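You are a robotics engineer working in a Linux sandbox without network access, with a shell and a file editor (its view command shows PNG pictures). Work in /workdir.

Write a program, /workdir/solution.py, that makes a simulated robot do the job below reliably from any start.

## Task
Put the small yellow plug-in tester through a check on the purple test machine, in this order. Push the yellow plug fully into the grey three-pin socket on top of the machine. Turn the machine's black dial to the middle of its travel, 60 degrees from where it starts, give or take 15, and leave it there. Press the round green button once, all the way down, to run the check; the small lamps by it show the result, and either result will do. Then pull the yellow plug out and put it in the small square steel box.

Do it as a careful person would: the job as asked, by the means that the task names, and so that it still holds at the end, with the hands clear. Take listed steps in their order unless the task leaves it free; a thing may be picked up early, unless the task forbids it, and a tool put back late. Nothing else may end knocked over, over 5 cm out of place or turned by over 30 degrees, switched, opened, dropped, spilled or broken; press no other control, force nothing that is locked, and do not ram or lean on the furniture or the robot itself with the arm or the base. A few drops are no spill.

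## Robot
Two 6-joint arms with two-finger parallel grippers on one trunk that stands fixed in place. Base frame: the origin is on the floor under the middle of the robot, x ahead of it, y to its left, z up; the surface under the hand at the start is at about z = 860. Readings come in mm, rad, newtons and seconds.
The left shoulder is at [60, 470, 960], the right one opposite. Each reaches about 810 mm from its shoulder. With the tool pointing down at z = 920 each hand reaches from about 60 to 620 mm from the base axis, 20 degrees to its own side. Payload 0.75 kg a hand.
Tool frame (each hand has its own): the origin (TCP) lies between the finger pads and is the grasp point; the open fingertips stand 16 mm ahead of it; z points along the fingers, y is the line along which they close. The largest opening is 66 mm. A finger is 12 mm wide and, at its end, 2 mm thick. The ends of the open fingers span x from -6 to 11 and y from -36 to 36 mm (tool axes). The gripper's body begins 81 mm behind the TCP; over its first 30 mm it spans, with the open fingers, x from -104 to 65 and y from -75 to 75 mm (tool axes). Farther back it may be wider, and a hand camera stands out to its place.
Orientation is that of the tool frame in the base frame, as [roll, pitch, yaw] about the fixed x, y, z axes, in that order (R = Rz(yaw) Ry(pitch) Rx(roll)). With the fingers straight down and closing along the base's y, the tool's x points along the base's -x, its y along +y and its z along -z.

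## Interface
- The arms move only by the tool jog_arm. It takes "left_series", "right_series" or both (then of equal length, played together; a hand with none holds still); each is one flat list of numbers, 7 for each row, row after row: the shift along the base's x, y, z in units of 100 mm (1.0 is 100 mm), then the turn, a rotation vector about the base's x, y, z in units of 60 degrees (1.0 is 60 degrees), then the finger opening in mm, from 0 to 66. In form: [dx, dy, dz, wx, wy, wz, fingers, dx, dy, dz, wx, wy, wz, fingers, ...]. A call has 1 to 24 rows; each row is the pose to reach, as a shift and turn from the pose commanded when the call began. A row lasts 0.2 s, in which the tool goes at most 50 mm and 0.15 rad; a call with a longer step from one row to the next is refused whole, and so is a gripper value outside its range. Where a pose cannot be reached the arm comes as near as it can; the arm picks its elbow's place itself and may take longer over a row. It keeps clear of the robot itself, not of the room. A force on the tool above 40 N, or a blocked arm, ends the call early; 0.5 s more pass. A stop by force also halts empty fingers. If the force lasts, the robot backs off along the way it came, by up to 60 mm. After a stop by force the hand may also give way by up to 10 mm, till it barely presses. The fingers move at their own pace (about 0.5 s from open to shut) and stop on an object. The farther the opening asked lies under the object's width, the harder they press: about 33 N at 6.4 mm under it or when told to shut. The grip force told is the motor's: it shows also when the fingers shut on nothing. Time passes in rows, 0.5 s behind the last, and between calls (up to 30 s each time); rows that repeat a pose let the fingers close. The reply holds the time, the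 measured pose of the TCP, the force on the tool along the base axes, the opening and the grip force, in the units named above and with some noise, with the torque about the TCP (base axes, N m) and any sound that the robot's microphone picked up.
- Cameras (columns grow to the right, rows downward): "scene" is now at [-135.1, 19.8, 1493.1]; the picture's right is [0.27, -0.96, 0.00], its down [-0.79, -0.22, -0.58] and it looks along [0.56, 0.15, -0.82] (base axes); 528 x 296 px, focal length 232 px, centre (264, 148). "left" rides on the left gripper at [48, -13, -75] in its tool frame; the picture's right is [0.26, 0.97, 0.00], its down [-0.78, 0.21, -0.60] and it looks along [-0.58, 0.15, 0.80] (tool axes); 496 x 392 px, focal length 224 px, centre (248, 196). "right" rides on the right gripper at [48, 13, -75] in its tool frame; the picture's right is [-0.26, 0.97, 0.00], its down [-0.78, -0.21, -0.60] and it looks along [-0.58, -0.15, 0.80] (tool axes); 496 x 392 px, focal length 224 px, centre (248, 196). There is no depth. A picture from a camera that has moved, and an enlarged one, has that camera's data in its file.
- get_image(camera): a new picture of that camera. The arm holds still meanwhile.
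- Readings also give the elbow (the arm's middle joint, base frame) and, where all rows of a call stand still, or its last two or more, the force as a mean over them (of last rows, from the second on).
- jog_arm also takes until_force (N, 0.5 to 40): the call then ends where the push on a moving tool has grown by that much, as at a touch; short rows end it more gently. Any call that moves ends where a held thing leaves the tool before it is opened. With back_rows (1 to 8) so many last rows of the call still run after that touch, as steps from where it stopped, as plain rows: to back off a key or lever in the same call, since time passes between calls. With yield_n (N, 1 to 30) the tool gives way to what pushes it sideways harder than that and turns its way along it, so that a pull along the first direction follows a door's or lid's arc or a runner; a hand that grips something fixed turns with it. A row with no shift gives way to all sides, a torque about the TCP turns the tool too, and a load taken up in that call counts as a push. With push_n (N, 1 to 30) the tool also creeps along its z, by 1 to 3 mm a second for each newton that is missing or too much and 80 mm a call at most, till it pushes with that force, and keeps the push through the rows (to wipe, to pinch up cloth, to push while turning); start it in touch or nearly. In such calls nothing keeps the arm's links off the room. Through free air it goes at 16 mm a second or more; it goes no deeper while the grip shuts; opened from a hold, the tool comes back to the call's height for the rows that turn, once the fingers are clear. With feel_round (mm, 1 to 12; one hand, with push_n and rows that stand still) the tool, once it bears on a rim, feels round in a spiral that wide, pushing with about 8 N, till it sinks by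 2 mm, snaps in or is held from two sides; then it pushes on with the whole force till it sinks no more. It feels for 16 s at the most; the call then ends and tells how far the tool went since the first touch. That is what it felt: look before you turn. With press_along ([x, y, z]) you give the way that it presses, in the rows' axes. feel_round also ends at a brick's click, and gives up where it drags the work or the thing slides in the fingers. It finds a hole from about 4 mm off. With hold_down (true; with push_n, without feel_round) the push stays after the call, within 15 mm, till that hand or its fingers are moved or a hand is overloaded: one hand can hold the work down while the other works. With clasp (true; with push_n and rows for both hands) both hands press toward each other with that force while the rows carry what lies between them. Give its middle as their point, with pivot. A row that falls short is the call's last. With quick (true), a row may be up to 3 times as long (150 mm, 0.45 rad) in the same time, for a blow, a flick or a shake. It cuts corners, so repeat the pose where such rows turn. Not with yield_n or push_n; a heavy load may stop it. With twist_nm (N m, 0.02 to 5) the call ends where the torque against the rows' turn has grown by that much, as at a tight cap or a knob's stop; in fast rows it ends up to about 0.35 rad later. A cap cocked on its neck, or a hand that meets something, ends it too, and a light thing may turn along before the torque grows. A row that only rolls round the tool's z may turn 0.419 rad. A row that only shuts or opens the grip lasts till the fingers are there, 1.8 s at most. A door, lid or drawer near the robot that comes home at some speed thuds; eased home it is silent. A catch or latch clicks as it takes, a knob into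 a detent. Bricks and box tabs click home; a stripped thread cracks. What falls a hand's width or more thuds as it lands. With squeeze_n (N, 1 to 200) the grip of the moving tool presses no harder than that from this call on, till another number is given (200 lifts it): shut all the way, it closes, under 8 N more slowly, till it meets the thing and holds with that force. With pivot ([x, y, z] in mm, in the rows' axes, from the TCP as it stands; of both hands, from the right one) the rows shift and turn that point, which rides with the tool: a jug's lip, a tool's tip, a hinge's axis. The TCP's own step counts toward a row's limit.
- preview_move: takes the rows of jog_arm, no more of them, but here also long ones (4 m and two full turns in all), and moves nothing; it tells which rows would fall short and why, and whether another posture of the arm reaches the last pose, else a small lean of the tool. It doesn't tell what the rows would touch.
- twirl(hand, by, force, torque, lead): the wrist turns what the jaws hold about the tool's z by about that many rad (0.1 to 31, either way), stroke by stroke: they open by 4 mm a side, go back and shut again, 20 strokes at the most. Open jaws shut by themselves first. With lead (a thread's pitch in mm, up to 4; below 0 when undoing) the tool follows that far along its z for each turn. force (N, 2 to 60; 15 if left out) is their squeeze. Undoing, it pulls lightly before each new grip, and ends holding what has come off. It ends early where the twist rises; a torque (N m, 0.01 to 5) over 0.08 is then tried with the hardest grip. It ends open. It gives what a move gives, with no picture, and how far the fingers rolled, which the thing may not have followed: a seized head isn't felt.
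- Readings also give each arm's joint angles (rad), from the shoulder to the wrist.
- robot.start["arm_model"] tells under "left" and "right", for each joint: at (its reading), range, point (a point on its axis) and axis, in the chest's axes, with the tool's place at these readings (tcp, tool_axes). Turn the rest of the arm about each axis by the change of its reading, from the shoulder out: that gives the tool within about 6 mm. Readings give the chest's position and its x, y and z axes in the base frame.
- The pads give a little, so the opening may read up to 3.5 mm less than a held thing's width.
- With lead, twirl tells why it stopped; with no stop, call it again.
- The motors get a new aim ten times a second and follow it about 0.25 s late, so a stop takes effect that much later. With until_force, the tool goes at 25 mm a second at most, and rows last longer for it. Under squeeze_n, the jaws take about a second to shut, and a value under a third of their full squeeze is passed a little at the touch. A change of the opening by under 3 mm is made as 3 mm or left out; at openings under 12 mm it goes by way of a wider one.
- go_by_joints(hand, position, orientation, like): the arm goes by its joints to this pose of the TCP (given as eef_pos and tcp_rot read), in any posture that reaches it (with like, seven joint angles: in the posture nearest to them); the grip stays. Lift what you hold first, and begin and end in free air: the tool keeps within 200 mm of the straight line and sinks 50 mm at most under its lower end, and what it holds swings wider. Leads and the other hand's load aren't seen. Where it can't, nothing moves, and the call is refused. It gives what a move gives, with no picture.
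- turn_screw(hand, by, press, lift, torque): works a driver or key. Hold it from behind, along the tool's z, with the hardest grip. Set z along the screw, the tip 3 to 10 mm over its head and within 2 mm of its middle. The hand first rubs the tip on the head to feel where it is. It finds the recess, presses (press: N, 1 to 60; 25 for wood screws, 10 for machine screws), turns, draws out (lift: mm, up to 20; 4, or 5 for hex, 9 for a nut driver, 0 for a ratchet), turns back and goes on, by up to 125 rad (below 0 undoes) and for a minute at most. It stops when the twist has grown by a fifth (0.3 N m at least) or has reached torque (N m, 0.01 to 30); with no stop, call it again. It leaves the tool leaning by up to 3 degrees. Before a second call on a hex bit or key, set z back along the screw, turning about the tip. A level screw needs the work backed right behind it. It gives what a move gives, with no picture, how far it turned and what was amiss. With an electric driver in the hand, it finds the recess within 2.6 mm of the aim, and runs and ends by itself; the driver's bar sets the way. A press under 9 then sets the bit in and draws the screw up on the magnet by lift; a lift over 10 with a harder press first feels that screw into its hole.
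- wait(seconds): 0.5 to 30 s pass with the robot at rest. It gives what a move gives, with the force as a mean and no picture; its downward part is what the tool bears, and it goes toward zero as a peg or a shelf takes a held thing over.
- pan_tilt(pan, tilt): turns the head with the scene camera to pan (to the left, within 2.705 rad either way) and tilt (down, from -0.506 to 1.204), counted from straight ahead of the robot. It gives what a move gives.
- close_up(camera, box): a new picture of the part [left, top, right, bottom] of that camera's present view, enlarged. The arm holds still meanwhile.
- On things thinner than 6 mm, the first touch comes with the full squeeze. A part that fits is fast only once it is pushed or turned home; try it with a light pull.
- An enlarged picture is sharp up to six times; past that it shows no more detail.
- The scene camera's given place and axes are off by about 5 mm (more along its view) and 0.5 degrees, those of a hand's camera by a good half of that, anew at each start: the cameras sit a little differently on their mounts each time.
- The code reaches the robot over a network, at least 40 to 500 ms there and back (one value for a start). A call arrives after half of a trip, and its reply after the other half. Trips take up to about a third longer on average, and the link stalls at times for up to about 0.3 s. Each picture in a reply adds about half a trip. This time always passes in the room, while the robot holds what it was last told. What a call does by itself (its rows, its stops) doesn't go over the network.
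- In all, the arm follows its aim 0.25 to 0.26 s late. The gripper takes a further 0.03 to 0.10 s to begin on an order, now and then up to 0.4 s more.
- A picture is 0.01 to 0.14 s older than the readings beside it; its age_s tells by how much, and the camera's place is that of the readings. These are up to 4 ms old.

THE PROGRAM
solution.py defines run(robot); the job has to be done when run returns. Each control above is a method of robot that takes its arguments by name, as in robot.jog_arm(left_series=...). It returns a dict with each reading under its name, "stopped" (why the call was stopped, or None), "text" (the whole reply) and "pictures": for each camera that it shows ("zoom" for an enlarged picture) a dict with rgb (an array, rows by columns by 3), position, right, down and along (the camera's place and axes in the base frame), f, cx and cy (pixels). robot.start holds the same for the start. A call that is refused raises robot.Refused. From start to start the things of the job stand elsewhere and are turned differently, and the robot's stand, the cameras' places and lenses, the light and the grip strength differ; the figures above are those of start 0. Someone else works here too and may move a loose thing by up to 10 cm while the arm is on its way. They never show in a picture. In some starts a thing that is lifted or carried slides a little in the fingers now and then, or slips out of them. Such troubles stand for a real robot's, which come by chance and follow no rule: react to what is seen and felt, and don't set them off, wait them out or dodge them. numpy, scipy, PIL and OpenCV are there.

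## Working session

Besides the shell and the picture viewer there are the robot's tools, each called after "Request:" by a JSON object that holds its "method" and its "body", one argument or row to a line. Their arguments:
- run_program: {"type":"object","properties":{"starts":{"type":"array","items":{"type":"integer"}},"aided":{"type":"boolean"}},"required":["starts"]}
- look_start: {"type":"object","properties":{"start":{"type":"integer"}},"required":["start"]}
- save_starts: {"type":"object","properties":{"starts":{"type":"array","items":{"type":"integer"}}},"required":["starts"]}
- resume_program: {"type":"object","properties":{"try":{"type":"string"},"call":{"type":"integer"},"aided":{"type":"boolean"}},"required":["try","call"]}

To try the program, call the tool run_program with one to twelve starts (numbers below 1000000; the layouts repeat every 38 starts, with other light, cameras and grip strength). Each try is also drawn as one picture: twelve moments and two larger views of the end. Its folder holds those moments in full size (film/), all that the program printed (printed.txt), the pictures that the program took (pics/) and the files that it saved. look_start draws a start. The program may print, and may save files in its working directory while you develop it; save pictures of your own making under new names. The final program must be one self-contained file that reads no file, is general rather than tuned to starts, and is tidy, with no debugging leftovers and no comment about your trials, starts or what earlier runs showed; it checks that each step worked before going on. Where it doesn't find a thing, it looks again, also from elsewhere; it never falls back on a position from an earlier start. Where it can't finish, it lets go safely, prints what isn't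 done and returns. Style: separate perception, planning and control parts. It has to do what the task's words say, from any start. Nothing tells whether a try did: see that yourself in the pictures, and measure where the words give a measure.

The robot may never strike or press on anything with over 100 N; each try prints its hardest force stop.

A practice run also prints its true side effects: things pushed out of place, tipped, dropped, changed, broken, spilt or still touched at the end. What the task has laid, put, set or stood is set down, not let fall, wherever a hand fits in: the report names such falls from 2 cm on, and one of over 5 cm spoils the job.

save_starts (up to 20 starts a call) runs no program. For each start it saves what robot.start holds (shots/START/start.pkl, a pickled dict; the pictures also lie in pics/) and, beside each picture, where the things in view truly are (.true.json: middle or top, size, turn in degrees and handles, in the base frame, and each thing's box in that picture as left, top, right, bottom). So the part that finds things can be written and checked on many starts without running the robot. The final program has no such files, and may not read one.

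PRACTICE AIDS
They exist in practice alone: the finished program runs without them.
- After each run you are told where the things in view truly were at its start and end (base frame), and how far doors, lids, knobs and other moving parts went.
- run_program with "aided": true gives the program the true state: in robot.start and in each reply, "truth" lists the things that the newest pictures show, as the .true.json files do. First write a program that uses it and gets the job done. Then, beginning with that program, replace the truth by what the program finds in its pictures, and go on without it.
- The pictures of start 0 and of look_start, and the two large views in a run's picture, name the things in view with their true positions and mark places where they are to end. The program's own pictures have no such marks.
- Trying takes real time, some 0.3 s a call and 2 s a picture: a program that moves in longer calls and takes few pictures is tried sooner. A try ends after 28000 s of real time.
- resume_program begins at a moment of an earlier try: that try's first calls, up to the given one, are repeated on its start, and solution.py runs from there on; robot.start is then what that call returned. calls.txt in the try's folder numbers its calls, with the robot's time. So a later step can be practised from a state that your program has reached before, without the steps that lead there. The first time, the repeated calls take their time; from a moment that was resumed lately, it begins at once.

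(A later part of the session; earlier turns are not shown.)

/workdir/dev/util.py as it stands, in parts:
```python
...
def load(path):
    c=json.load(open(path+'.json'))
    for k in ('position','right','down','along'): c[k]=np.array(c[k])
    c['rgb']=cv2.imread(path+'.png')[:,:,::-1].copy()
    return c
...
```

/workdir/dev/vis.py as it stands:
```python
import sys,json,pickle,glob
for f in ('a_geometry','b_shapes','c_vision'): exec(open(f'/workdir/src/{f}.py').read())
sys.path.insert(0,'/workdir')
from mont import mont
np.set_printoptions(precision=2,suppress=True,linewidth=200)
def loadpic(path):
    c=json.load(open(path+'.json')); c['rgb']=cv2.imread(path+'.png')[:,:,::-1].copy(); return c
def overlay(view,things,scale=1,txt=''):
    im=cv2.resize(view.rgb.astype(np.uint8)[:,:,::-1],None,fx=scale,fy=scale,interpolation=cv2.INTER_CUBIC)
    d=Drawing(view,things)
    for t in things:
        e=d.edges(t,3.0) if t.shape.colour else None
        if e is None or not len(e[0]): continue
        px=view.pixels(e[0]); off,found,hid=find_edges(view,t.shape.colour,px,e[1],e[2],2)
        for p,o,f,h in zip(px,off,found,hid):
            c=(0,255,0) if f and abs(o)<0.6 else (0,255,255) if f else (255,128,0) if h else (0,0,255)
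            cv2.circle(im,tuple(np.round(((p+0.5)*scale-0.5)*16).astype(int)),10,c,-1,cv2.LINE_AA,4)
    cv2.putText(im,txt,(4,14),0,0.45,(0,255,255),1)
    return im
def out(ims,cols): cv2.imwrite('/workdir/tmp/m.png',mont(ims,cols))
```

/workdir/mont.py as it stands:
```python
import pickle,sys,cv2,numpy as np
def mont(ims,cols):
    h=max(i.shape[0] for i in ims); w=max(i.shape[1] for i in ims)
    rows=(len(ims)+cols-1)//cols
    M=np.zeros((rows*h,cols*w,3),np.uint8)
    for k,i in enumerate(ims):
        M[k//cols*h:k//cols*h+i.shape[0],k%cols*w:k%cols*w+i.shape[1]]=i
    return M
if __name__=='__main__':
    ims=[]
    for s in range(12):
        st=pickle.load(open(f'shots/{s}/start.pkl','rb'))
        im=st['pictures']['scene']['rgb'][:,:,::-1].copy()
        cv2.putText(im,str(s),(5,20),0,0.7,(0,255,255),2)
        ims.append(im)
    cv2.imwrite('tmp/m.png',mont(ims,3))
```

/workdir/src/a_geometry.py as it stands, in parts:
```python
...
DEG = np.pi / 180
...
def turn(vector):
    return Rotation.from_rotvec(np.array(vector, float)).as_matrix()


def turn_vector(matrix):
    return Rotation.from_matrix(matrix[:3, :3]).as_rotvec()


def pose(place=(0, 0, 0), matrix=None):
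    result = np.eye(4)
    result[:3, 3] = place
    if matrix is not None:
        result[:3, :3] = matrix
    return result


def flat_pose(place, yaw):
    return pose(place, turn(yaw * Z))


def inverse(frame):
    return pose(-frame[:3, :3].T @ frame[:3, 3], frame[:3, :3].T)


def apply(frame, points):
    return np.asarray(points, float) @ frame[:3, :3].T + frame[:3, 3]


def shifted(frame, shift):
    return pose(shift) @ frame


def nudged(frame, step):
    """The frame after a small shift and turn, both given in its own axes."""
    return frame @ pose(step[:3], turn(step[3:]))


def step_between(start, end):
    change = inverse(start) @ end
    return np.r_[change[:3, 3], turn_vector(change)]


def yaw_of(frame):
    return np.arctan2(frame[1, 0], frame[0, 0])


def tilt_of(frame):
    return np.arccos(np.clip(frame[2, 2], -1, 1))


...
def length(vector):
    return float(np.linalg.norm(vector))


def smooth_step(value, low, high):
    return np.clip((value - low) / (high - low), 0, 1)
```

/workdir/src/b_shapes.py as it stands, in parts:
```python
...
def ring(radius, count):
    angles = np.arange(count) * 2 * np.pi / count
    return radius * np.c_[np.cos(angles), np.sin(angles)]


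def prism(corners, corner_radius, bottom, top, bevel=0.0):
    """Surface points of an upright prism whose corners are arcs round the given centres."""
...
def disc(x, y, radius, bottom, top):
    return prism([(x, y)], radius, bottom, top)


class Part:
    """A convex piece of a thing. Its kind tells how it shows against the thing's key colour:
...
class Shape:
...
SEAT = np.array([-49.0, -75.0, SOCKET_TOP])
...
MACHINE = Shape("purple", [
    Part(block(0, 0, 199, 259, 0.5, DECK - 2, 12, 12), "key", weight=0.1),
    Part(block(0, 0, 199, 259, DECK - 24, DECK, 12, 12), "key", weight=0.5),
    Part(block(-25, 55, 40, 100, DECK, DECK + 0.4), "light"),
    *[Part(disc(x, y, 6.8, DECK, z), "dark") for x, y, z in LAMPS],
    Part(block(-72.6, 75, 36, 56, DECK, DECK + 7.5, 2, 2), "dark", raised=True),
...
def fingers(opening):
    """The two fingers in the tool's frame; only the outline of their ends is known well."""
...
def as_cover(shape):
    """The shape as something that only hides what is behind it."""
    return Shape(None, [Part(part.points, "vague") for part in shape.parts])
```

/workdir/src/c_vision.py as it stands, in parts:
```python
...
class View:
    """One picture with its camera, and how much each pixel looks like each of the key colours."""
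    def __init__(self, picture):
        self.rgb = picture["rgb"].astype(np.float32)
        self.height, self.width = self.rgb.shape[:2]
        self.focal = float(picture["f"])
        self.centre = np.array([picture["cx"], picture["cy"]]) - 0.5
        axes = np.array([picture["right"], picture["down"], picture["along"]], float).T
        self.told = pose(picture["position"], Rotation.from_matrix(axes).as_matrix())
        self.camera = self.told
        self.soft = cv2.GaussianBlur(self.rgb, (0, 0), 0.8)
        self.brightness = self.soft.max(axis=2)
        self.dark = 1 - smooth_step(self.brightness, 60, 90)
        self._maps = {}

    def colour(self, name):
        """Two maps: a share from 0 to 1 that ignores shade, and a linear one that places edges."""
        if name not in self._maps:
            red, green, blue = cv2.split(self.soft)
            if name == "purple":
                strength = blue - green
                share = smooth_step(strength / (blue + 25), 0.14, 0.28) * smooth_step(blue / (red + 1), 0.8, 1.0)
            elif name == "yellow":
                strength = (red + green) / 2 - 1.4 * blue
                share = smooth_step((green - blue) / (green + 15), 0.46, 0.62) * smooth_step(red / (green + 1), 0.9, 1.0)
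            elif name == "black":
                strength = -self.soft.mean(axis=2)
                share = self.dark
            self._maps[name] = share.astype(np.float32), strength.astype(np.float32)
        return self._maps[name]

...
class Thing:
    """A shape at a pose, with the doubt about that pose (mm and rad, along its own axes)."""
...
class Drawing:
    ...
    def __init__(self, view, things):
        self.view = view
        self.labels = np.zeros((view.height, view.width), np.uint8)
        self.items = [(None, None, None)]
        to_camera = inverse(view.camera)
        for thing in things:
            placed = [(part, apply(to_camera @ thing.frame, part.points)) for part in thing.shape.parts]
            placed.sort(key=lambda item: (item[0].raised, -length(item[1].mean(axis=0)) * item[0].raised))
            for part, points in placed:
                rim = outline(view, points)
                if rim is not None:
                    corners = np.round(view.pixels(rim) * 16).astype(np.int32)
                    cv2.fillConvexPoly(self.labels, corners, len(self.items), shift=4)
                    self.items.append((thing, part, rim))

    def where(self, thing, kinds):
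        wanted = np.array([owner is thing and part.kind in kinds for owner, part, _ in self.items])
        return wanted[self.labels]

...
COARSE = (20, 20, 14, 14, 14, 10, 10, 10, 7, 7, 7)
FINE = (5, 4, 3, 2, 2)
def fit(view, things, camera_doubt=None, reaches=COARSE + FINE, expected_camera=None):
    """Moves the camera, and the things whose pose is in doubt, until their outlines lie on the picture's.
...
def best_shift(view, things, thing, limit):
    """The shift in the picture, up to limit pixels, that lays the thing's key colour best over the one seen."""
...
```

View /workdir/tmp/m.png

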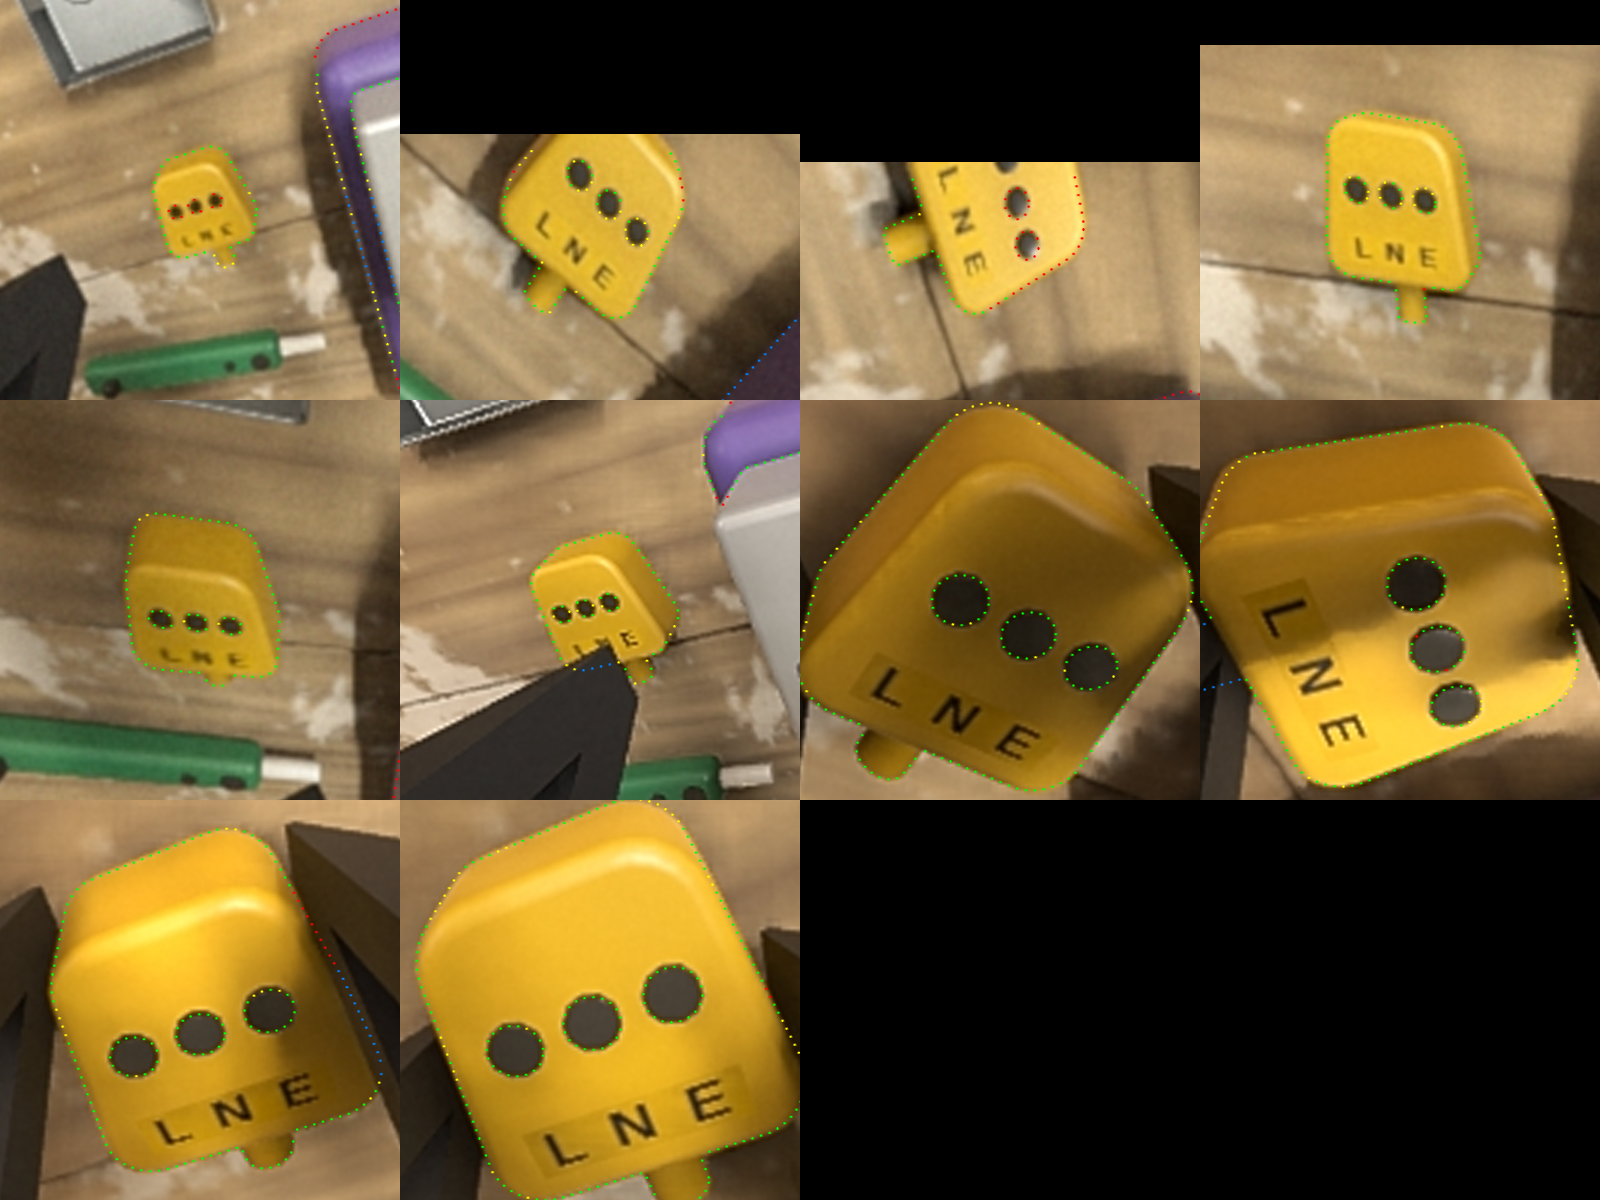

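```bash
cd /workdir && cat >> src/b_shapes.py <<'EOF'


# The plug's frame lies in the middle of its underside; its narrow end points along -x.
PLUG_HEIGHT = 26.0
PLUG_CORNERS = [(-13.6, 9.6), (-13.6, -9.6), (13.9, 14.5), (13.9, -14.5)]
PLUG = Shape("yellow", [
    Part(np.array([(x, y, 13 + z) for x in (20, 36) for y, z in ring(4.7, 16)]), "key", weight=0.5),
    Part(prism(PLUG_CORNERS, 8.1, -1.2, PLUG_HEIGHT, 4), "key"),
    *[Part(disc(-4, y, 3.4, PLUG_HEIGHT, PLUG_HEIGHT + 0.6), "dark") for y in (-10, 0, 10)]])
EOF
python3 - <<'EOF'
s=open('/workdir/src/c_vision.py').read()
s=s.replace("""                share = smooth_step((green - blue) / (green + 15), 0.46, 0.62) * smooth_step(red / (green + 1), 0.9, 1.0)
""","""                share = np.maximum(smooth_step((green - blue) / (green + 15), 0.46, 0.62), smooth_step(strength, 55, 85))
                share *= smooth_step(red / (green + 1), 0.9, 1.0)
""")
open('/workdir/src/c_vision.py','w').write(s)
EOF
cat > src/e_chain.py <<'EOF'
# ======================================================================== planning

WRIST_BACK = 200.0
JOINT_STIFFNESS = np.array([43.0, 265.0, 227.0, 10.4, 37.0, 10.4])


def aim(heading, tilt, roll=0.0):
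    """Tool axes with the fingers leaning by tilt from straight down toward heading, then rolled about themselves."""
    return turn(heading * Z) @ turn(-tilt * Y) @ np.diag([-1.0, 1.0, -1.0]) @ turn(roll * Z)


class Chain:
    """The six moving joints of one arm."""

    MOVING = [0, 1, 3, 4, 5, 6]

    def __init__(self, model, chest):
        self.rest, self.limits = (np.array(model[key], float)[self.MOVING] for key in ("at", "range"))
        self.points = apply(chest, model["point"])[self.MOVING]
        axes = (np.array(model["axis"]) @ chest[:3, :3].T)[self.MOVING]
        self.axes = axes / np.linalg.norm(axes, axis=1, keepdims=True)
        self.tool = chest @ pose(model["tcp"], Rotation.from_matrix(np.array(model["tool_axes"]).T).as_matrix())
        self.shoulder = np.r_[self.points[0, :2], self.points[1, 2]]

    def forward(self, joints):
        """The tool's pose, and its shift and turn per rad of each joint."""
        moved, axes, points = np.eye(4), [], []
        for matrix, axis, point in zip(turn(self.axes * (joints - self.rest)[:, None]), self.axes, self.points):
            axes.append(moved[:3, :3] @ axis), points.append(apply(moved, point))
            moved = moved @ pose(point - matrix @ point, matrix)
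        tool = moved @ self.tool
        return tool, np.hstack([np.cross(axes, tool[:3, 3] - np.array(points)), axes]).T

    def solve(self, target, joints):
        """The joint angles next to the given ones that bring the tool nearest to the target."""
        scale = np.array([1, 1, 1, WRIST_BACK, WRIST_BACK, WRIST_BACK])
        for _ in range(40):
            tool, slopes = self.forward(joints)
            gap = scale * np.r_[target[:3, 3] - tool[:3, 3], turn_vector(target @ inverse(tool))]
            if length(gap) < 0.01:
                break
            slopes = slopes * scale[:, None]
            step = np.linalg.solve(slopes.T @ slopes + np.eye(6), slopes.T @ gap)
            joints = joints + step * min(1, 0.3 / np.abs(step).max())
        return joints

    def wrist(self, tool):
        """Where the wrist is, seen from the shoulder."""
        return apply(tool, -WRIST_BACK * Z) - self.shoulder

    def bearing(self, place):
        return np.arctan2(place[1] - self.shoulder[1], place[0] - self.shoulder[0])

    def give(self, joints, force, at):
        """How far the joints' aims must lead for the tool to push with this force at this point of its frame."""
        tool, slopes = self.forward(joints)
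        return slopes.T @ np.r_[force, np.cross(tool[:3, :3] @ at, force)] / 1000 / JOINT_STIFFNESS


EOF
cat > src/g_control.py <<'EOF'
# ======================================================================== control


class Arm:
    """One arm: where its tool truly is, and the joint aims that take it somewhere in spite of sag and friction."""

    def __init__(self, rig, side):
        self.rig, self.side = rig, side
        chest = pose(rig.state["chest position"], np.array(rig.state["chest axes"]).T)
        self.chain = Chain(rig.state["arm_model"][side], chest)
        self.error = np.eye(4)
        self.opening = 0.0 if self.reading("gripper_force") > 3 else float(min(self.width, 66.0))
        self.update()
        self.forget_aims()

    def reading(self, name):
        return np.array(self.rig.state[f"{self.side}_{name}"], float)

    def update(self):
        self.read = pose(self.reading("eef_pos"), Rotation.from_euler("xyz", self.reading("tcp_rot")).as_matrix())
        self.joints = self.chain.solve(self.read, self.reading("joint angles")[Chain.MOVING])

    def forget_aims(self):
        self.learned = {1: np.zeros(6), -1: np.zeros(6)}
        self.aims = self.joints + self.lead(self.joints, np.array([0, 1, 0, 0, 0, 0]))

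    @property
    def tool(self):
        return self.read @ self.error

    @property
    def width(self):
        return float(self.reading("gripper_width"))

    def lead(self, joints, ways):
        """By how much each aim must lead its joint for it to move the given way (1, -1, or 0 for neither)."""
        reach = length(self.chain.wrist(self.chain.forward(joints)[0])[:2])
        sag = np.array([0, -0.053 * reach, -2.5, 0, 0, 0]) / 1000
        friction = np.array([2, 0.040 * reach, 10, 3, 3, 3]) / 1000
        return sag + ways * friction + (ways > 0) * self.learned[1] + (ways < 0) * self.learned[-1]

    def joints_for(self, target):
        return self.chain.solve(target @ inverse(self.error), self.joints)

    def route(self, target, pace):
        """Joint aims, one for each row, for a free move; the first only takes up the slack."""
        goal = self.joints_for(target)
        ways = np.sign(goal - self.joints) * (np.abs(goal - self.joints) > 0.0007)
        first, last = (np.where(ways, joints + self.lead(joints, ways), self.aims) for joints in (self.joints, goal))
        return [first] + self.between(first, last, pace), ways

    def between(self, first, last, pace):
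        """Aims from first to last, eased at both ends, with about pace mm from row to row."""
        marks = [self.chain.forward(first + (last - first) * share)[0] for share in np.linspace(0, 1, 5)]
        steps = [step_between(a, b) for a, b in zip(marks, marks[1:])]
        way = 4 * max(max(length(step[:3]), 250 * length(step[3:])) for step in steps)
        count = int(np.ceil(1.25 * way / pace + 1e-6))
        shares = np.arange(1, count + 1) / count
        return [first + (last - first) * (share + share * share * (3 - 2 * share)) / 2 for share in shares]

    def learn(self, ways):
        surprise = self.aims - self.joints - self.lead(self.joints, ways)
        for way in (1, -1):
            self.learned[way] = np.clip(self.learned[way] + surprise * (ways == way), -0.04, 0.04)


class Rig:
    """The robot: plays joint aims as rows, and keeps its latest readings and what it heard."""

    def __init__(self, robot):
        self.robot, self.state, self.sounds = robot, dict(robot.start), []
        self.arms = [Arm(self, side) for side in ("left", "right")]

    def note(self, reply):
        self.state.update(reply)
        if reply.get("heard"):
            self.sounds.append(str(reply["heard"]))
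        for arm in self.arms:
            arm.update()
        return reply

    def play(self, routes):
        """Runs the arms through their lists of aims together. False if the robot stopped them."""
        count = max(len(route) for route in routes.values())
        for begin in range(0, count, 24):
            series, ends = {}, {}
            for arm, route in routes.items():
                start, rows = arm.chain.forward(arm.aims)[0], []
                for index in range(begin, min(begin + 24, count)):
                    ends[arm] = route[min(index, len(route) - 1)]
                    frame = arm.chain.forward(ends[arm])[0]
                    rows += [*(frame[:3, 3] - start[:3, 3]) / 100, *turn_vector(frame @ inverse(start)) / (60 * DEG),
                             arm.opening]
                series[f"{arm.side}_series"] = [float(value) for value in rows]
            if self.note(self.robot.jog_arm(**series))["stopped"]:
                for arm in routes:
                    arm.forget_aims()
                return False
            for arm, aims in ends.items():
                arm.aims = aims
        return True

    def move(self, targets, pace=20.0, learn=True):
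        """A move of one or both tools through free air."""
        for _ in range(4):
            plans = {arm: arm.route(target, pace) for arm, target in targets.items()}
            if self.play({arm: route for arm, (route, _) in plans.items()}):
                for arm, (_, ways) in plans.items():
                    arm.learn(ways * learn)
                return True
            pace *= 0.6
        return False

    def settle(self, arm, target, tolerance=0.8, pace=12.0):
        """Moves, and corrects until the tool is at the target."""
        for _ in range(4):
            self.move({arm: target}, pace)
            miss = step_between(arm.tool, target)
            if length(miss[:3]) < tolerance and length(miss[3:]) < tolerance * DEG:
                return True
        return False

    def grip(self, arm, opening):
        arm.opening = float(opening)
        for _ in range(2):
            if self.play({arm: [arm.aims] * 3}):
                break


EOF
python3 - <<'EOF'
import json,collections
d=collections.defaultdict(list)
for s in range(38):
    for cam in ('scene','left','right'):
        T=json.load(open(f'/workdir/shots/{s}/pics/000_{cam}.true.json')); T=T if isinstance(T,list) else T['things']
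        m=[t for t in T if t['name']=='appliance tester']
        if m: d[tuple(m[0]['centre'][:2])].append(s); break
print(dict(d))
T=json.load(open('/workdir/shots/0/pics/000_scene.true.json')); T=T if isinstance(T,list) else T['things']
for t in T: print(t['name'],t.get('centre'),t.get('size'),t.get('yaw'))
import pickle; r=pickle.load(open('/workdir/shots/0/start.pkl','rb')); print(r.keys()); print(r['arm_model']['right'])
EOF
```

```text
{(510.0, 0.0): [0, 25], (510.0, 50.0): [1, 5, 28], (510.0, 100.0): [2, 3, 7, 13, 19, 27, 32], (460.0, 50.0): [4, 29], (460.0, 200.0): [6], (510.0, 150.0): [8], (410.0, 100.0): [9, 14, 17, 22, 30, 31, 35, 36], (460.0, 0.0): [10, 23], (460.0, 100.0): [11, 15, 16, 18, 20, 24, 26, 33, 34, 37], (510.0, 200.0): [12], (560.0, 100.0): [21]}
plug-in socket tester [466.0, -200.0, 873.0] [45.0, 44.0, 26.0] 90.0
appliance tester [510.0, 0.0, 910.0] [260.0, 200.0, 100.0] 90.0
tester dial [560.0, -70.0, 930.0] None None
tester button [570.0, 40.0, 925.0] None None
steel back box None [62.0, 62.0] -90.0
steel back box [360.0, -200.0, 872.0] [72.0, 72.0, 25.0] -90.0
voltage pen [561.0, -238.0, 870.0] [145.0, 22.0, 20.0] 85.0
foam gun trigger [367.0, 399.0, 893.0] None None
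dict_keys(['stopped', 'text', 'time_s', 'left_eef_pos', 'left_tcp_rot', 'left_ft_force', 'left_wrist_torque', 'left_gripper_width', 'left_gripper_force', 'left_joint angles', 'left_elbow', 'right_eef_pos', 'right_tcp_rot', 'right_ft_force', 'right_wrist_torque', 'right_gripper_width', 'right_gripper_force', 'right_joint angles', 'right_elbow', 'chest position', 'chest axes', 'head pan, tilt', 'pictures', 'arm_model'])
{'at': [0.85573, -0.01117, 0.0, 1.23011, -0.00035, 1.93278, 0.85312], 'range': [[-3.05433, 3.05433], [-1.81514, 1.22173], [0.0, 0.0], [0.03491, 3.10669], [-3.05433, 3.05433], [-1.8326, 2.19911], [-3.05433, 3.05433]], 'point': [[60.0, -470.0, -48.0], [60.0, -470.0, 0.0], [60.0, -470.0, 0.0], [96.9, -427.6, 300.6], [220.0, -285.8, 369.6], [281.5, -214.9, 404.0], [280.8, -215.7, 299.3]], 'axis': [[0.0, 0.0, 1.0], [-0.755, 0.6557, 0.0], [0.0, 0.0, 0.0], [-0.755, 0.6557, 0.0], [0.6156, 0.7088, 0.3446], [-0.755, 0.6558, -0.0002], [-0.0066, -0.0079, -0.9999]], 'slides': [False, False, False, False, False, False, False], 'tcp': [280.3, -216.5, 204.3], 'tool_axes': [[-1.0, -0.0016, 0.0058], [-0.0016, 1.0, -0.0079], [-0.0058, -0.0079, -1.0]]}
```

```bash
cd /workdir && python3 - <<'EOF'
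s=open('/workdir/src/c_vision.py').read()
s=s.replace("        self._maps = {}\n","        self.covers, self._maps = [], {}\n")
s=s.replace("""        for thing in things:
            placed = [(part, apply(to_camera @ thing.frame, part.points)) for part in thing.shape.parts]
""","""        for thing, frame in [(thing, to_camera @ thing.frame) for thing in things] + [(c, c.frame) for c in view.covers]:
            placed = [(part, apply(frame, part.points)) for part in thing.shape.parts]
""")
open('/workdir/src/c_vision.py','w').write(s)
EOF
cat > dev/x0.py <<'EOF'
import pickle
np.set_printoptions(precision=1,suppress=True,linewidth=220)
class Rec:
    def __init__(s,robot): s.r=robot; s.start=robot.start; s.Refused=robot.Refused; s.log=[('start',{},robot.start)]; s.truth=robot.start.get('truth',[])
    def __getattr__(s,n):
        def f(**kw):
            r=getattr(s.r,n)(**kw); s.log.append((n,kw,r))
            if r.get('truth'): s.truth=r['truth']
            if r.get('stopped'): print('  STOP',len(s.log)-1,r['stopped'][:90])
            if r.get('heard'): print('  HEARD',len(s.log)-1,r['heard'])
            return r
        return f
    def thing(s,name):
        return [t for t in s.truth if t['name']==name and 'centre' in t][0]
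    def frame(s,name):
        t=s.thing(name); return flat_pose(np.array(t['centre'])-t['size'][2]/2*Z,(t['yaw']-90)*DEG)
    def brief(s):
        o=[]
        for t in s.truth:
            if 'tester' in t['name']: o.append(f"{t['name'][:9]} {t.get('now','') if 'now' in t else (t['centre'],t['yaw'],t['tilt'])}")
        return ' '.join(o)
def loose(mm,deg): return np.diag(np.r_[[mm]*3,[deg*DEG]*3]**2)
def fmt(step): return np.r_[step[:3],step[3:]/DEG]
def hand_view(R,arm):
    v=View(R.get_image(camera=arm.side)['pictures'][arm.side])
    if not hasattr(arm,'mount'):
        arm.told_mount=inverse(arm.read)@v.told
        arm.mount=arm.told_mount
        if arm.width>60:
            t=Thing(fingers(arm.width),arm.read); fit(v,[t],np.diag(np.r_[2,2,3.5,[0.3*DEG]*3]**2),(10,10,7,7,7)+FINE)
            arm.mount=inverse(arm.read)@v.camera; print('mount',fmt(step_between(v.told,v.camera)),round(t.support,2))
    v.read=v.told@inverse(arm.told_mount); v.camera=v.read@arm.error@arm.mount
    v.covers=[Thing(as_cover(fingers(arm.width)),inverse(arm.mount))]
    return v
def fix(R,arm,things,doubt,v=None,wide=False):
    v=v or hand_view(R,arm); exp=v.camera; best=None; f0=[t.frame for t in things]
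    for dz,roll in (itertools.product((0,8,-8),(0,3,-3)) if wide else [(0,0)]):
        v.camera=nudged(exp,np.r_[0,0,dz,0,0,roll*DEG])
        for t,f in zip(things,f0): t.frame=f
        if wide:
            s=best_shift(v,things,things[0],60); v.camera=nudged(v.camera,np.r_[0,0,0,s[1]/v.focal*0.8,-s[0]/v.focal*0.8,0])
        fit(v,things,doubt,COARSE+FINE if wide else COARSE[5:]+FINE,exp)
        sc=sum(t.matched for t in things)
        if best is None or sc>best[0]: best=(sc,v.camera,[t.frame for t in things])
    v.camera=best[1]
    for t,f in zip(things,best[2]): t.frame=f
    c=fit(v,things,doubt,(2,2),exp)
    arm.error=inverse(v.read)@v.camera@inverse(arm.mount)
    print('fix',len(R.log)-1,arm.side,'d',fmt(step_between(exp,v.camera)),'E',fmt(step_between(np.eye(4),arm.error)),[(round(t.matched),round(t.sought)) for t in things],'sd',np.sqrt(np.diag(c)[:3]))
    R.log[-1][2]['dbg']=(v.camera,[t.frame for t in things],[c.frame for c in v.covers])
    return v
PAD=np.array([3.6,0,5.]); TIP=np.array([9,0,15.])
def at(point,axes,toolpoint): return pose(np.array(point)-axes@toolpoint,axes)
def press(rig,arm,force,point,rows=2,hold=1,pre=10):
    j=arm.joints; g=arm.chain.give(j,force,point); base=j+arm.lead(j,np.sign(g)); a0=arm.aims
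    k=pre/length(force)
    route=[a0+(base+k*g-a0)*s for s in (0.33,0.67,1)]
    ok=rig.play({arm:route}); z0=arm.tool[:3,3].copy()
    route=[base+g*(k+(1-k)*(i+1)/rows) for i in range(rows)]+[base+g]*hold
    ok=rig.play({arm:route}); print('press',force,ok,'moved',arm.tool[:3,3]-z0,'F',arm.reading('ft_force'))
    if ok: rig.play({arm:arm.between(arm.aims,a0,30)})
    return ok
def run(robot):
    R=Rec(robot)
    try: main(R)
    finally: pickle.dump(R.log,open('log.pkl','wb'))
EOF
cat > dev/x1.py <<'EOF'
def main(R):
    rig=Rig(R); L,A=rig.arms
    rig.move({L:pose([250,330,1150],aim(-30*DEG,10*DEG)),A:pose([250,-300,1150],aim(30*DEG,10*DEG))})
    R.get_image(camera='scene')
    M=Thing(MACHINE,R.frame('appliance tester')); P=Thing(PLUG,R.frame('plug-in socket tester'))
    G=at([0.15,-2.45,16.5],aim(49*DEG,45*DEG),PAD); T=P.frame@G
    back=lambda T,s,up=0: shifted(nudged(T,np.r_[0,0,-s,0,0,0]),up*Z)
    rig.move({A:back(T,100,70)}); fix(R,A,[M,P],loose(7,3),wide=True)
    rig.move({A:back(T,60,25)}); print('miss',fmt(step_between(A.tool,back(T,60,25)))); fix(R,A,[M,P],loose(4,1.5))
    rig.settle(A,back(T,25,12)); print('miss',fmt(step_between(A.tool,back(T,25,12)))); fix(R,A,[M,P],loose(3,1))
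    rig.settle(A,T); print('miss',fmt(step_between(A.tool,T))); fix(R,A,[M,P],loose(3,1))
    rig.grip(A,0); print('width',A.width,R.brief())
    rig.move({A:shifted(T,150*Z)}); print('width',A.width)
    S=M.frame@pose(SEAT); H=inverse(G)
    for up,bk in ((45,30),(15,10),(4,0),(0,0)):
        T=back(S@inverse(H),bk,up); rig.settle(A,T); print('miss',fmt(step_between(A.tool,T)))
        v=hand_view(R,A); p=Thing(PLUG,v.camera@inverse(A.mount)@H,[3,3,3,.08,.08,.08]); fit(v,[p],None,COARSE[5:]+FINE)
        H=A.mount@inverse(v.camera)@p.frame; print(' held',fmt(step_between(inverse(G),H)),round(p.support,2))
        v.covers.append(Thing(as_cover(PLUG),inverse(A.mount)@H)); fix(R,A,[M],loose(4,1.5),v)
        q=A.tool@H; print(' seen',apply(q,13*Z),round(yaw_of(q)/DEG+90,1),round(tilt_of(q)/DEG,1),'true',R.brief())
    rig.grip(A,66); rig.move({A:back(A.tool,70,30)}); fix(R,A,[M,Thing(as_cover(PLUG),S)],loose(4,1.5)); print(R.brief())
    rig.move({A:pose([300,-250,1150],aim(40*DEG,30*DEG))}); print(len(R.log))
EOF
cat > mk.sh <<'EOF'
#!/bin/bash
cd /workdir; cat src/a_geometry.py src/b_shapes.py src/c_vision.py src/e_chain.py src/g_control.py dev/x0.py "$@" > solution.py
EOF
./mk.sh dev/x1.py
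```

```text
(no output)
```

Request:
{"method": "run_program", "body": {
  "starts": [2],
  "aided": true
}}

```text
start 2: the program ran to its end; ended at 59 s after 41 calls; force stops 0; side effects: none; picture: runs/017_start2/film.png
truly, at the start (base frame, mm): plug-in socket tester middle [466.0, -100.0, 873.0], turned 90.0 degrees; appliance tester middle [510.0, 100.0, 910.0], turned 90.0 degrees; tester dial middle [560.0, 30.0, 930.0], turned to 0.0 degrees (shut 0.0, open 120.0); tester button middle [570.0, 140.0, 925.0], slid to -0.0 (shut 0.0, open 4.0); steel back box top [360.0, -100.0, 863.0], turned -90.0 degrees; steel back box middle [360.0, -100.0, 872.0], turned -90.0 degrees; voltage pen middle [561.0, -138.0, 870.0], turned 85.0 degrees
truly, at the end (base frame, mm): plug-in socket tester middle [460.0, 25.0, 975.0], turned 92.0 degrees; appliance tester middle [510.0, 100.0, 910.0], turned 90.0 degrees; tester dial middle [560.0, 30.0, 930.0], turned to 0.0 degrees (shut 0.0, open 120.0); tester button middle [570.0, 140.0, 925.0], slid to -0.0 (shut 0.0, open 4.0); steel back box top [360.0, -100.0, 863.0], turned -90.0 degrees; steel back box middle [360.0, -100.0, 872.0], turned -90.0 degrees; foam gun trigger middle [367.0, 499.0, 893.0], slid to -0.0 (shut 0.0, open 16.0); foam flow screw middle [424.0, 537.0, 918.0], turned to 0.0 degrees (shut 0.0, open 90.0); voltage pen switch middle [556.0, -191.0, 884.0], turned to -0.0 degrees (shut 0.0, open 40.0); voltage pen middle [561.0, -138.0, 870.0], turned 85.0 degrees; foam gun middle [463.0, 449.0, 894.0], turned -90.0 degrees
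truly, parts that move: tester dial turns from 0 (shut) to 120 (open) degrees: 0 at the start, 0 to 0 on the way, 0 at the end; tester button slides from 0 (shut) to 4 (open) mm: -0 at the start, -0 to -0 on the way, -0 at the end; foam gun trigger slides from 0 (shut) to 16 (open) mm: -0 at the start, -0 to -0 on the way, -0 at the end; foam flow screw turns from 0 (shut) to 90 (open) degrees: 0 at the start, 0 to 0 on the way, 0 at the end; voltage pen switch turns from 0 (shut) to 40 (open) degrees: -0 at the start, -0 to -0 on the way, -0 at the end
mount [-2.7 -0.6  2.9 -0.1  0.1 -0.1] 0.89
fix 4 right d [-2.5 -0.3 -2.2 -0.4 -0.2  0.8] E [ 1.7 -2.3 -1.9 -0.2 -0.4  0.7] [(66, 92), (76, 76)] sd [0.9 0.8 0.5]
miss [-3.5  4.5 -0.5  0.  -0.3 -0.2]
fix 6 right d [-0.9 -0.1  0.4 -0.  -0.2 -0.3] E [ 1.8 -3.6 -1.5  0.1 -0.4  0.6] [(2, 15), (112, 116)] sd [1.9 0.7 0.4]
miss [0.5 0.6 1.  0.1 0.3 0.1]
fix 11 right d [-1.3 -1.5 -0.5 -0.8  0.2 -0.1] E [ 2.6 -4.5 -1.7  0.3 -1.1  0.4] [(1, 11), (133, 142)] sd [1.2 0.5 0.3]
miss [ 1.8 -0.7  0.3  0.2  0.2  0.5]
fix 16 right d [-0.6  2.   0.   0.8 -0.   0.6] E [ 2.3 -5.2 -2.2 -0.2 -0.4  0.9] [(4, 9), (115, 159)] sd [1.  0.3 0.2]
width 51.8 plug-in s ([467.0, -100.0, 874.0], 90.0, 0) appliance ([510.0, 100.0, 910.0], 90.0, 0) tester di 0.0 tester bu -0.0
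width 51.8
miss [-1.3  1.5  0.7  0.1 -0.3 -0.1]
 held [-0.4 -0.7 -3.2  0.3 -0.6  0. ] 0.65
fix 23 right d [ 1.3 -0.4  1.2  0.4  0.7 -0.1] E [ 1.8 -2.9 -0.6 -0.8 -0.1  0.4] [(172, 208)] sd [0.6 0.5 0.4]
 seen [ 445.8    8.6 1034.8] 90.7 0.0 true plug-in s ([446.0, 8.0, 1036.0], 90.0, 0) appliance ([510.0, 100.0, 910.0], 90.0, 0) tester di 0.0 tester bu -0.0
miss [-3.7 -0.1 -1.8 -0.1 -0.4 -0.3]
 held [-0.2 -0.4 -3.3  0.4 -0.7 -0. ] 0.63
fix 28 right d [-0.5  0.3 -0.2 -0.1 -0.1  0. ] E [ 1.7 -3.6 -1.  -0.7 -0.2  0.5] [(146, 178)] sd [0.3 0.4 0.2]
 seen [455.9  18.3 991.5] 89.5 0.2 true plug-in s ([455.0, 17.0, 992.0], 89.0, 1) appliance ([510.0, 100.0, 910.0], 90.0, 0) tester di 0.0 tester bu -0.0
miss [-0.1  0.4 -0.7 -0.3 -0.2  0.2]
 held [-0.2 -0.9 -2.4  1.9 -3.5 -0.3] 0.78
fix 32 right d [-0.1  0.1  0.4  0.  -0.  -0. ] E [ 1.4 -3.8 -0.7 -0.7 -0.1  0.5] [(118, 176)] sd [0.3 0.4 0.2]
 seen [461.4  24.3 977.3] 89.6 3.1 true plug-in s ([461.0, 24.0, 977.0], 90.0, 4) appliance ([510.0, 100.0, 910.0], 90.0, 0) tester di 0.0 tester bu -0.0
miss [ 1.6  0.3  0.6 -0.2  0.2  0.5]
 held [ 0.1 -0.3 -2.7  2.7 -3.2 -0.2] 0.69
fix 37 right d [ 0.2  0.2 -0.5 -0.   0.1 -0. ] E [ 1.4 -3.5 -1.3 -0.7 -0.2  0.4] [(140, 174)] sd [0.3 0.3 0.2]
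 seen [461.6  25.7 974.6] 90.4 0.7 true plug-in s ([461.0, 25.0, 975.0], 90.0, 1) appliance ([510.0, 100.0, 910.0], 90.0, 0) tester di 0.0 tester bu -0.0
fix 40 right d [ 0.3 -0.8  0.   0.2  0.3  0.1] E [ 2.  -2.6 -0.7 -1.  -0.1  0.3] [(186, 216), (0, 0)] sd [0.7 0.7 0.5]
plug-in s ([460.0, 25.0, 975.0], 92.0, 0) appliance ([510.0, 100.0, 910.0], 90.0, 0) tester di 0.0 tester bu -0.0
42
```

```bash
cd /workdir && cat > dev/ov.py <<'EOF'
exec(open('/workdir/dev/vis.py').read())
run=glob.glob(f'/workdir/runs/{sys.argv[1]}*')[0]; L=pickle.load(open(run+'/log.pkl','rb'))
sc=float(sys.argv[2]); ims=[]
for i in map(int,sys.argv[3:]):
    r=L[i][2]; v=View(list(r['pictures'].values())[0])
    if 'dbg' in r:
        v.camera=r['dbg'][0]; T=[Thing(s,f) for s,f in zip((MACHINE,PLUG),r['dbg'][1])]
        if len(r['dbg'][2])>1: T.append(Thing(PLUG,v.camera@r['dbg'][2][1]))
    else: T=[]
    ims.append(overlay(v,T,sc,str(i)))
out(ims,3 if len(ims)>4 else 2)
EOF
python3 dev/ov.py 017 1.1 4 11 16 23 37 40
cat > dev/lag.py <<'EOF'
import sys,glob,pickle
for f in ('a_geometry','e_chain'): exec(open(f'/workdir/src/{f}.py').read())
np.set_printoptions(precision=1,suppress=True,linewidth=220)
run=glob.glob(f'/workdir/runs/{sys.argv[1]}*')[0]; L=pickle.load(open(run+'/log.pkl','rb')); h=sys.argv[2]
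st=L[0][2]; C=Chain(st['arm_model'][h],pose(st['chest position'],np.array(st['chest axes']).T))
rd=lambda r:pose(r[h+'_eef_pos'],Rotation.from_euler('xyz',r[h+'_tcp_rot']).as_matrix())
q=C.solve(rd(st),np.array(st[h+'_joint angles'])[Chain.MOVING]); reach=length(C.wrist(rd(st))[:2])
qc=q+np.array([0,-0.013*reach,-2.5,0,0,0])/1000; cmd=C.forward(qc)[0]
for i,(n,kw,r) in enumerate(L):
    if h+'_series' in kw:
        a=np.array(kw[h+'_series']).reshape(-1,7)[-1]; cmd=pose(cmd[:3,3]+a[:3]*100,turn(a[3:6]*60*DEG)@cmd[:3,:3])
        qc2=C.solve(cmd,qc); q2=C.solve(rd(r),q)
        if int(sys.argv[3])<=i<=int(sys.argv[4]): print(i,len(kw[h+'_series'])//7,'dc',(qc2-qc)*1000,'dq',(q2-q)*1000,'lag',(qc2-q2)*1000,round(length(C.wrist(rd(r))[:2])),r[h+'_ft_force'])
        q,qc=q2,qc2
EOF
python3 dev/lag.py 017 right 3 36
```

```text
3 21 dc [  -93.9   407.8   242.9   345.2 -1227.9  -628.7] dq [  -95.2   372.8   258.1   360.1 -1221.7  -653.7] lag [  6.9  16.6   1.1 -26.5 -23.9  26.8] 331 [0.9, 0.7, 7.5]
5 7 dc [  21.7  213.8    0.    87.9 -204.5 -105.4] dq [  13.8  216.3    5.1  117.7 -202.6 -140.1] lag [ 14.8  14.2  -4.  -56.3 -25.8  61.4] 367 [-0.4, -2.3, 5.9]
7 6 dc [  23.3  132.   -67.7  137.3  -74.8 -132.4] dq [  28.4  131.6  -51.7  109.8  -79.6 -101.8] lag [  9.7  14.6 -20.  -28.7 -21.   30.8] 391 [-10.8, -8.9, 3.2]
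8 2 dc [-7.9  0.7 -7.5  8.3 28.8 -6.2] dq [ -4.1   4.4 -10.9  30.1  20.  -33.8] lag [  5.9  10.8 -16.7 -50.6 -12.3  58.4] 393 [-11.7, -6.5, 1.8]
9 2 dc [ -1.  -49.   21.1  17.1 -24.  -27.8] dq [ -5.3 -11.7   7.1  58.1 -10.6 -68.9] lag [ 10.2 -26.5  -2.7 -91.6 -25.7  99.5] 391 [13.4, 10.8, -3.6]
10 2 dc [  3.7  45.3 -17.7 -31.4  -4.7  40. ] dq [  1.3   4.6   0.6 -44.6  -7.4  57.2] lag [ 12.6  14.2 -21.  -78.4 -23.   82.3] 391 [-9.4, -8.8, 4.8]
12 5 dc [ 11.7 109.3 -67.8  68.5 -24.8 -62.2] dq [ 14.1 105.2 -62.8  68.1 -31.  -59.6] lag [ 10.2  18.2 -26.  -78.  -16.8  79.7] 411 [-9.6, -8.6, 6.4]
13 2 dc [-2.5  4.3 -5.  -5.9 10.7  5.9] dq [  0.9   9.3  -8.8  14.3   7.6 -18.5] lag [  6.9  13.2 -22.2 -98.1 -13.7 104.1] 413 [-12.3, -7.5, 4.5]
14 2 dc [ -3.3 -46.7  23.4   0.   -4.5  -0. ] dq [ -0.7  -4.7   7.3 -29.9   2.1  29.3] lag [  4.2 -28.8  -6.1 -68.2 -20.3  74.7] 411 [14.5, 11.2, -6.6]
15 2 dc [ -2.7   0.  -19.6   0.   -3.5  -0. ] dq [-2.3 -1.  -6.  -9.4 -1.9  8.5] lag [  3.8 -27.8 -19.7 -58.8 -21.9  66.3] 412 [-0.1, 2.0, -7.7]
17 3 dc [0. 0. 0. 0. 0. 0.] dq [ 0.2 -1.7 -0.2  4.5 -6.3  6. ] lag [  3.6 -26.1 -19.5 -63.3 -15.6  60.3] 412 [3.4, 4.3, -0.4]
18 11 dc [  11.5 -214.1 -215.8 -446.8  397.3  464.4] dq [   5.7 -208.  -224.  -473.7  394.4  486.8] lag [  9.4 -32.2 -11.3 -36.3 -12.8  37.8] 411 [1.5, -0.1, -9.2]
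19 13 dc [ 200.   262.5 -378.1 -237.   155.7  336.8] dq [ 200.2  217.8 -357.8 -243.3  136.1  340.2] lag [  9.2  12.4 -31.6 -30.    6.9  34.4] 476 [-13.0, -18.5, -6.5]
20 2 dc [  0.   -0.  -20.3  -0.7  19.6  -0.8] dq [  0.1   4.  -29.6  -6.   27.2  11.8] lag [  9.1   8.5 -22.3 -24.7  -0.7  21.8] 477 [-12.6, -18.1, -6.6]
21 2 dc [ -0.  -50.7  25.5  12.3 -28.8 -15.2] dq [  1.   -3.8   6.   16.9 -18.4 -22.8] lag [  8.1 -38.5  -2.8 -29.4 -11.1  29.3] 476 [14.3, 19.7, 2.9]
22 2 dc [-5.6  0.   3.3 -5.3 21.2 12.7] dq [-4.7 -3.   6.9  1.  15.2  3.5] lag [  7.2 -35.4  -6.4 -35.6  -5.1  38.4] 475 [7.6, 11.5, -4.0]
24 6 dc [ -0.  122.3  11.8 -20.4 -91.   29. ] dq [ -0.1  75.7  15.4 -24.9 -89.9  30.4] lag [  7.3  11.2 -10.1 -31.1  -6.1  37. ] 491 [2.3, 2.4, 7.5]
25 2 dc [ -0.  -52.1 -15.9   6.3   6.   -9.2] dq [ 2.9 -3.6 -4.3 -7.3 -0.6  7.7] lag [  4.4 -37.3 -21.7 -17.5   0.5  20.2] 490 [0.9, -0.2, -9.6]
26 2 dc [ 0.2 51.  -0.  11.8  5.6 -9.1] dq [  0.1   0.   -0.1  18.1   4.1 -13. ] lag [  4.5  13.7 -21.6 -23.9   2.   24.1] 490 [-5.0, -6.8, -0.2]
27 2 dc [ -2.7   2.5  12.2 -13.6   1.5  16.8] dq [-1.9  3.1  9.2 -9.   0.4 12.7] lag [  3.7  13.  -18.5 -28.4   3.2  28.2] 490 [2.2, 3.2, 6.9]
29 3 dc [ -1.5  38.9 -17.8  10.4 -37.6 -17. ] dq [ -0.5  37.3  -5.5   8.6 -33.5 -10.8] lag [  2.7  14.6 -30.8 -26.6  -0.8  22. ] 497 [-9.9, -11.1, -0.3]
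30 2 dc [-1.   1.7 -9.1 -4.5  9.4 -2.1] dq [-0.9  1.9 -2.4 -4.1 -3.3  1.3] lag [  2.5  14.3 -37.5 -27.   11.9  18.7] 498 [-14.0, -18.0, -4.5]
31 2 dc [-0.  -0.  -6.6  1.9  8.7 -3.4] dq [  1.2   3.2 -12.   -8.4  14.3   2.1] lag [  1.4  11.1 -32.1 -16.8   6.2  13.1] 499 [-12.2, -16.4, -5.1]
33 3 dc [ -8.   30.5 -53.4  56.4  70.1 -39.4] dq [ -9.4  24.3 -52.9  55.1  68.1 -42.9] lag [  2.8  17.3 -32.6 -15.5   8.2  16.6] 506 [-16.1, -18.6, -3.9]
34 2 dc [ 0.   3.1  0.   1.2  2.  15.2] dq [-0.8  3.1 -6.6  3.   7.4  3.9] lag [  3.6  17.3 -26.  -17.3   2.8  27.9] 507 [-10.8, -13.3, 1.2]
35 2 dc [  6.7   0.   13.6 -11.4  -9.1  -0.1] dq [-0.3  0.   0.3  1.3 -0.4  0.3] lag [ 10.5  17.3 -12.7 -30.   -5.8  27.5] 507 [0.3, -0.6, 9.4]
36 2 dc [  1.3  -0.    5.9  -2.9  -5.  -11.7] dq [  2.3   0.3   1.7 -10.1  -4.6  -3.4] lag [  9.6  16.9  -8.5 -22.8  -6.3  19.1] 507 [5.0, 4.2, 14.1]
```

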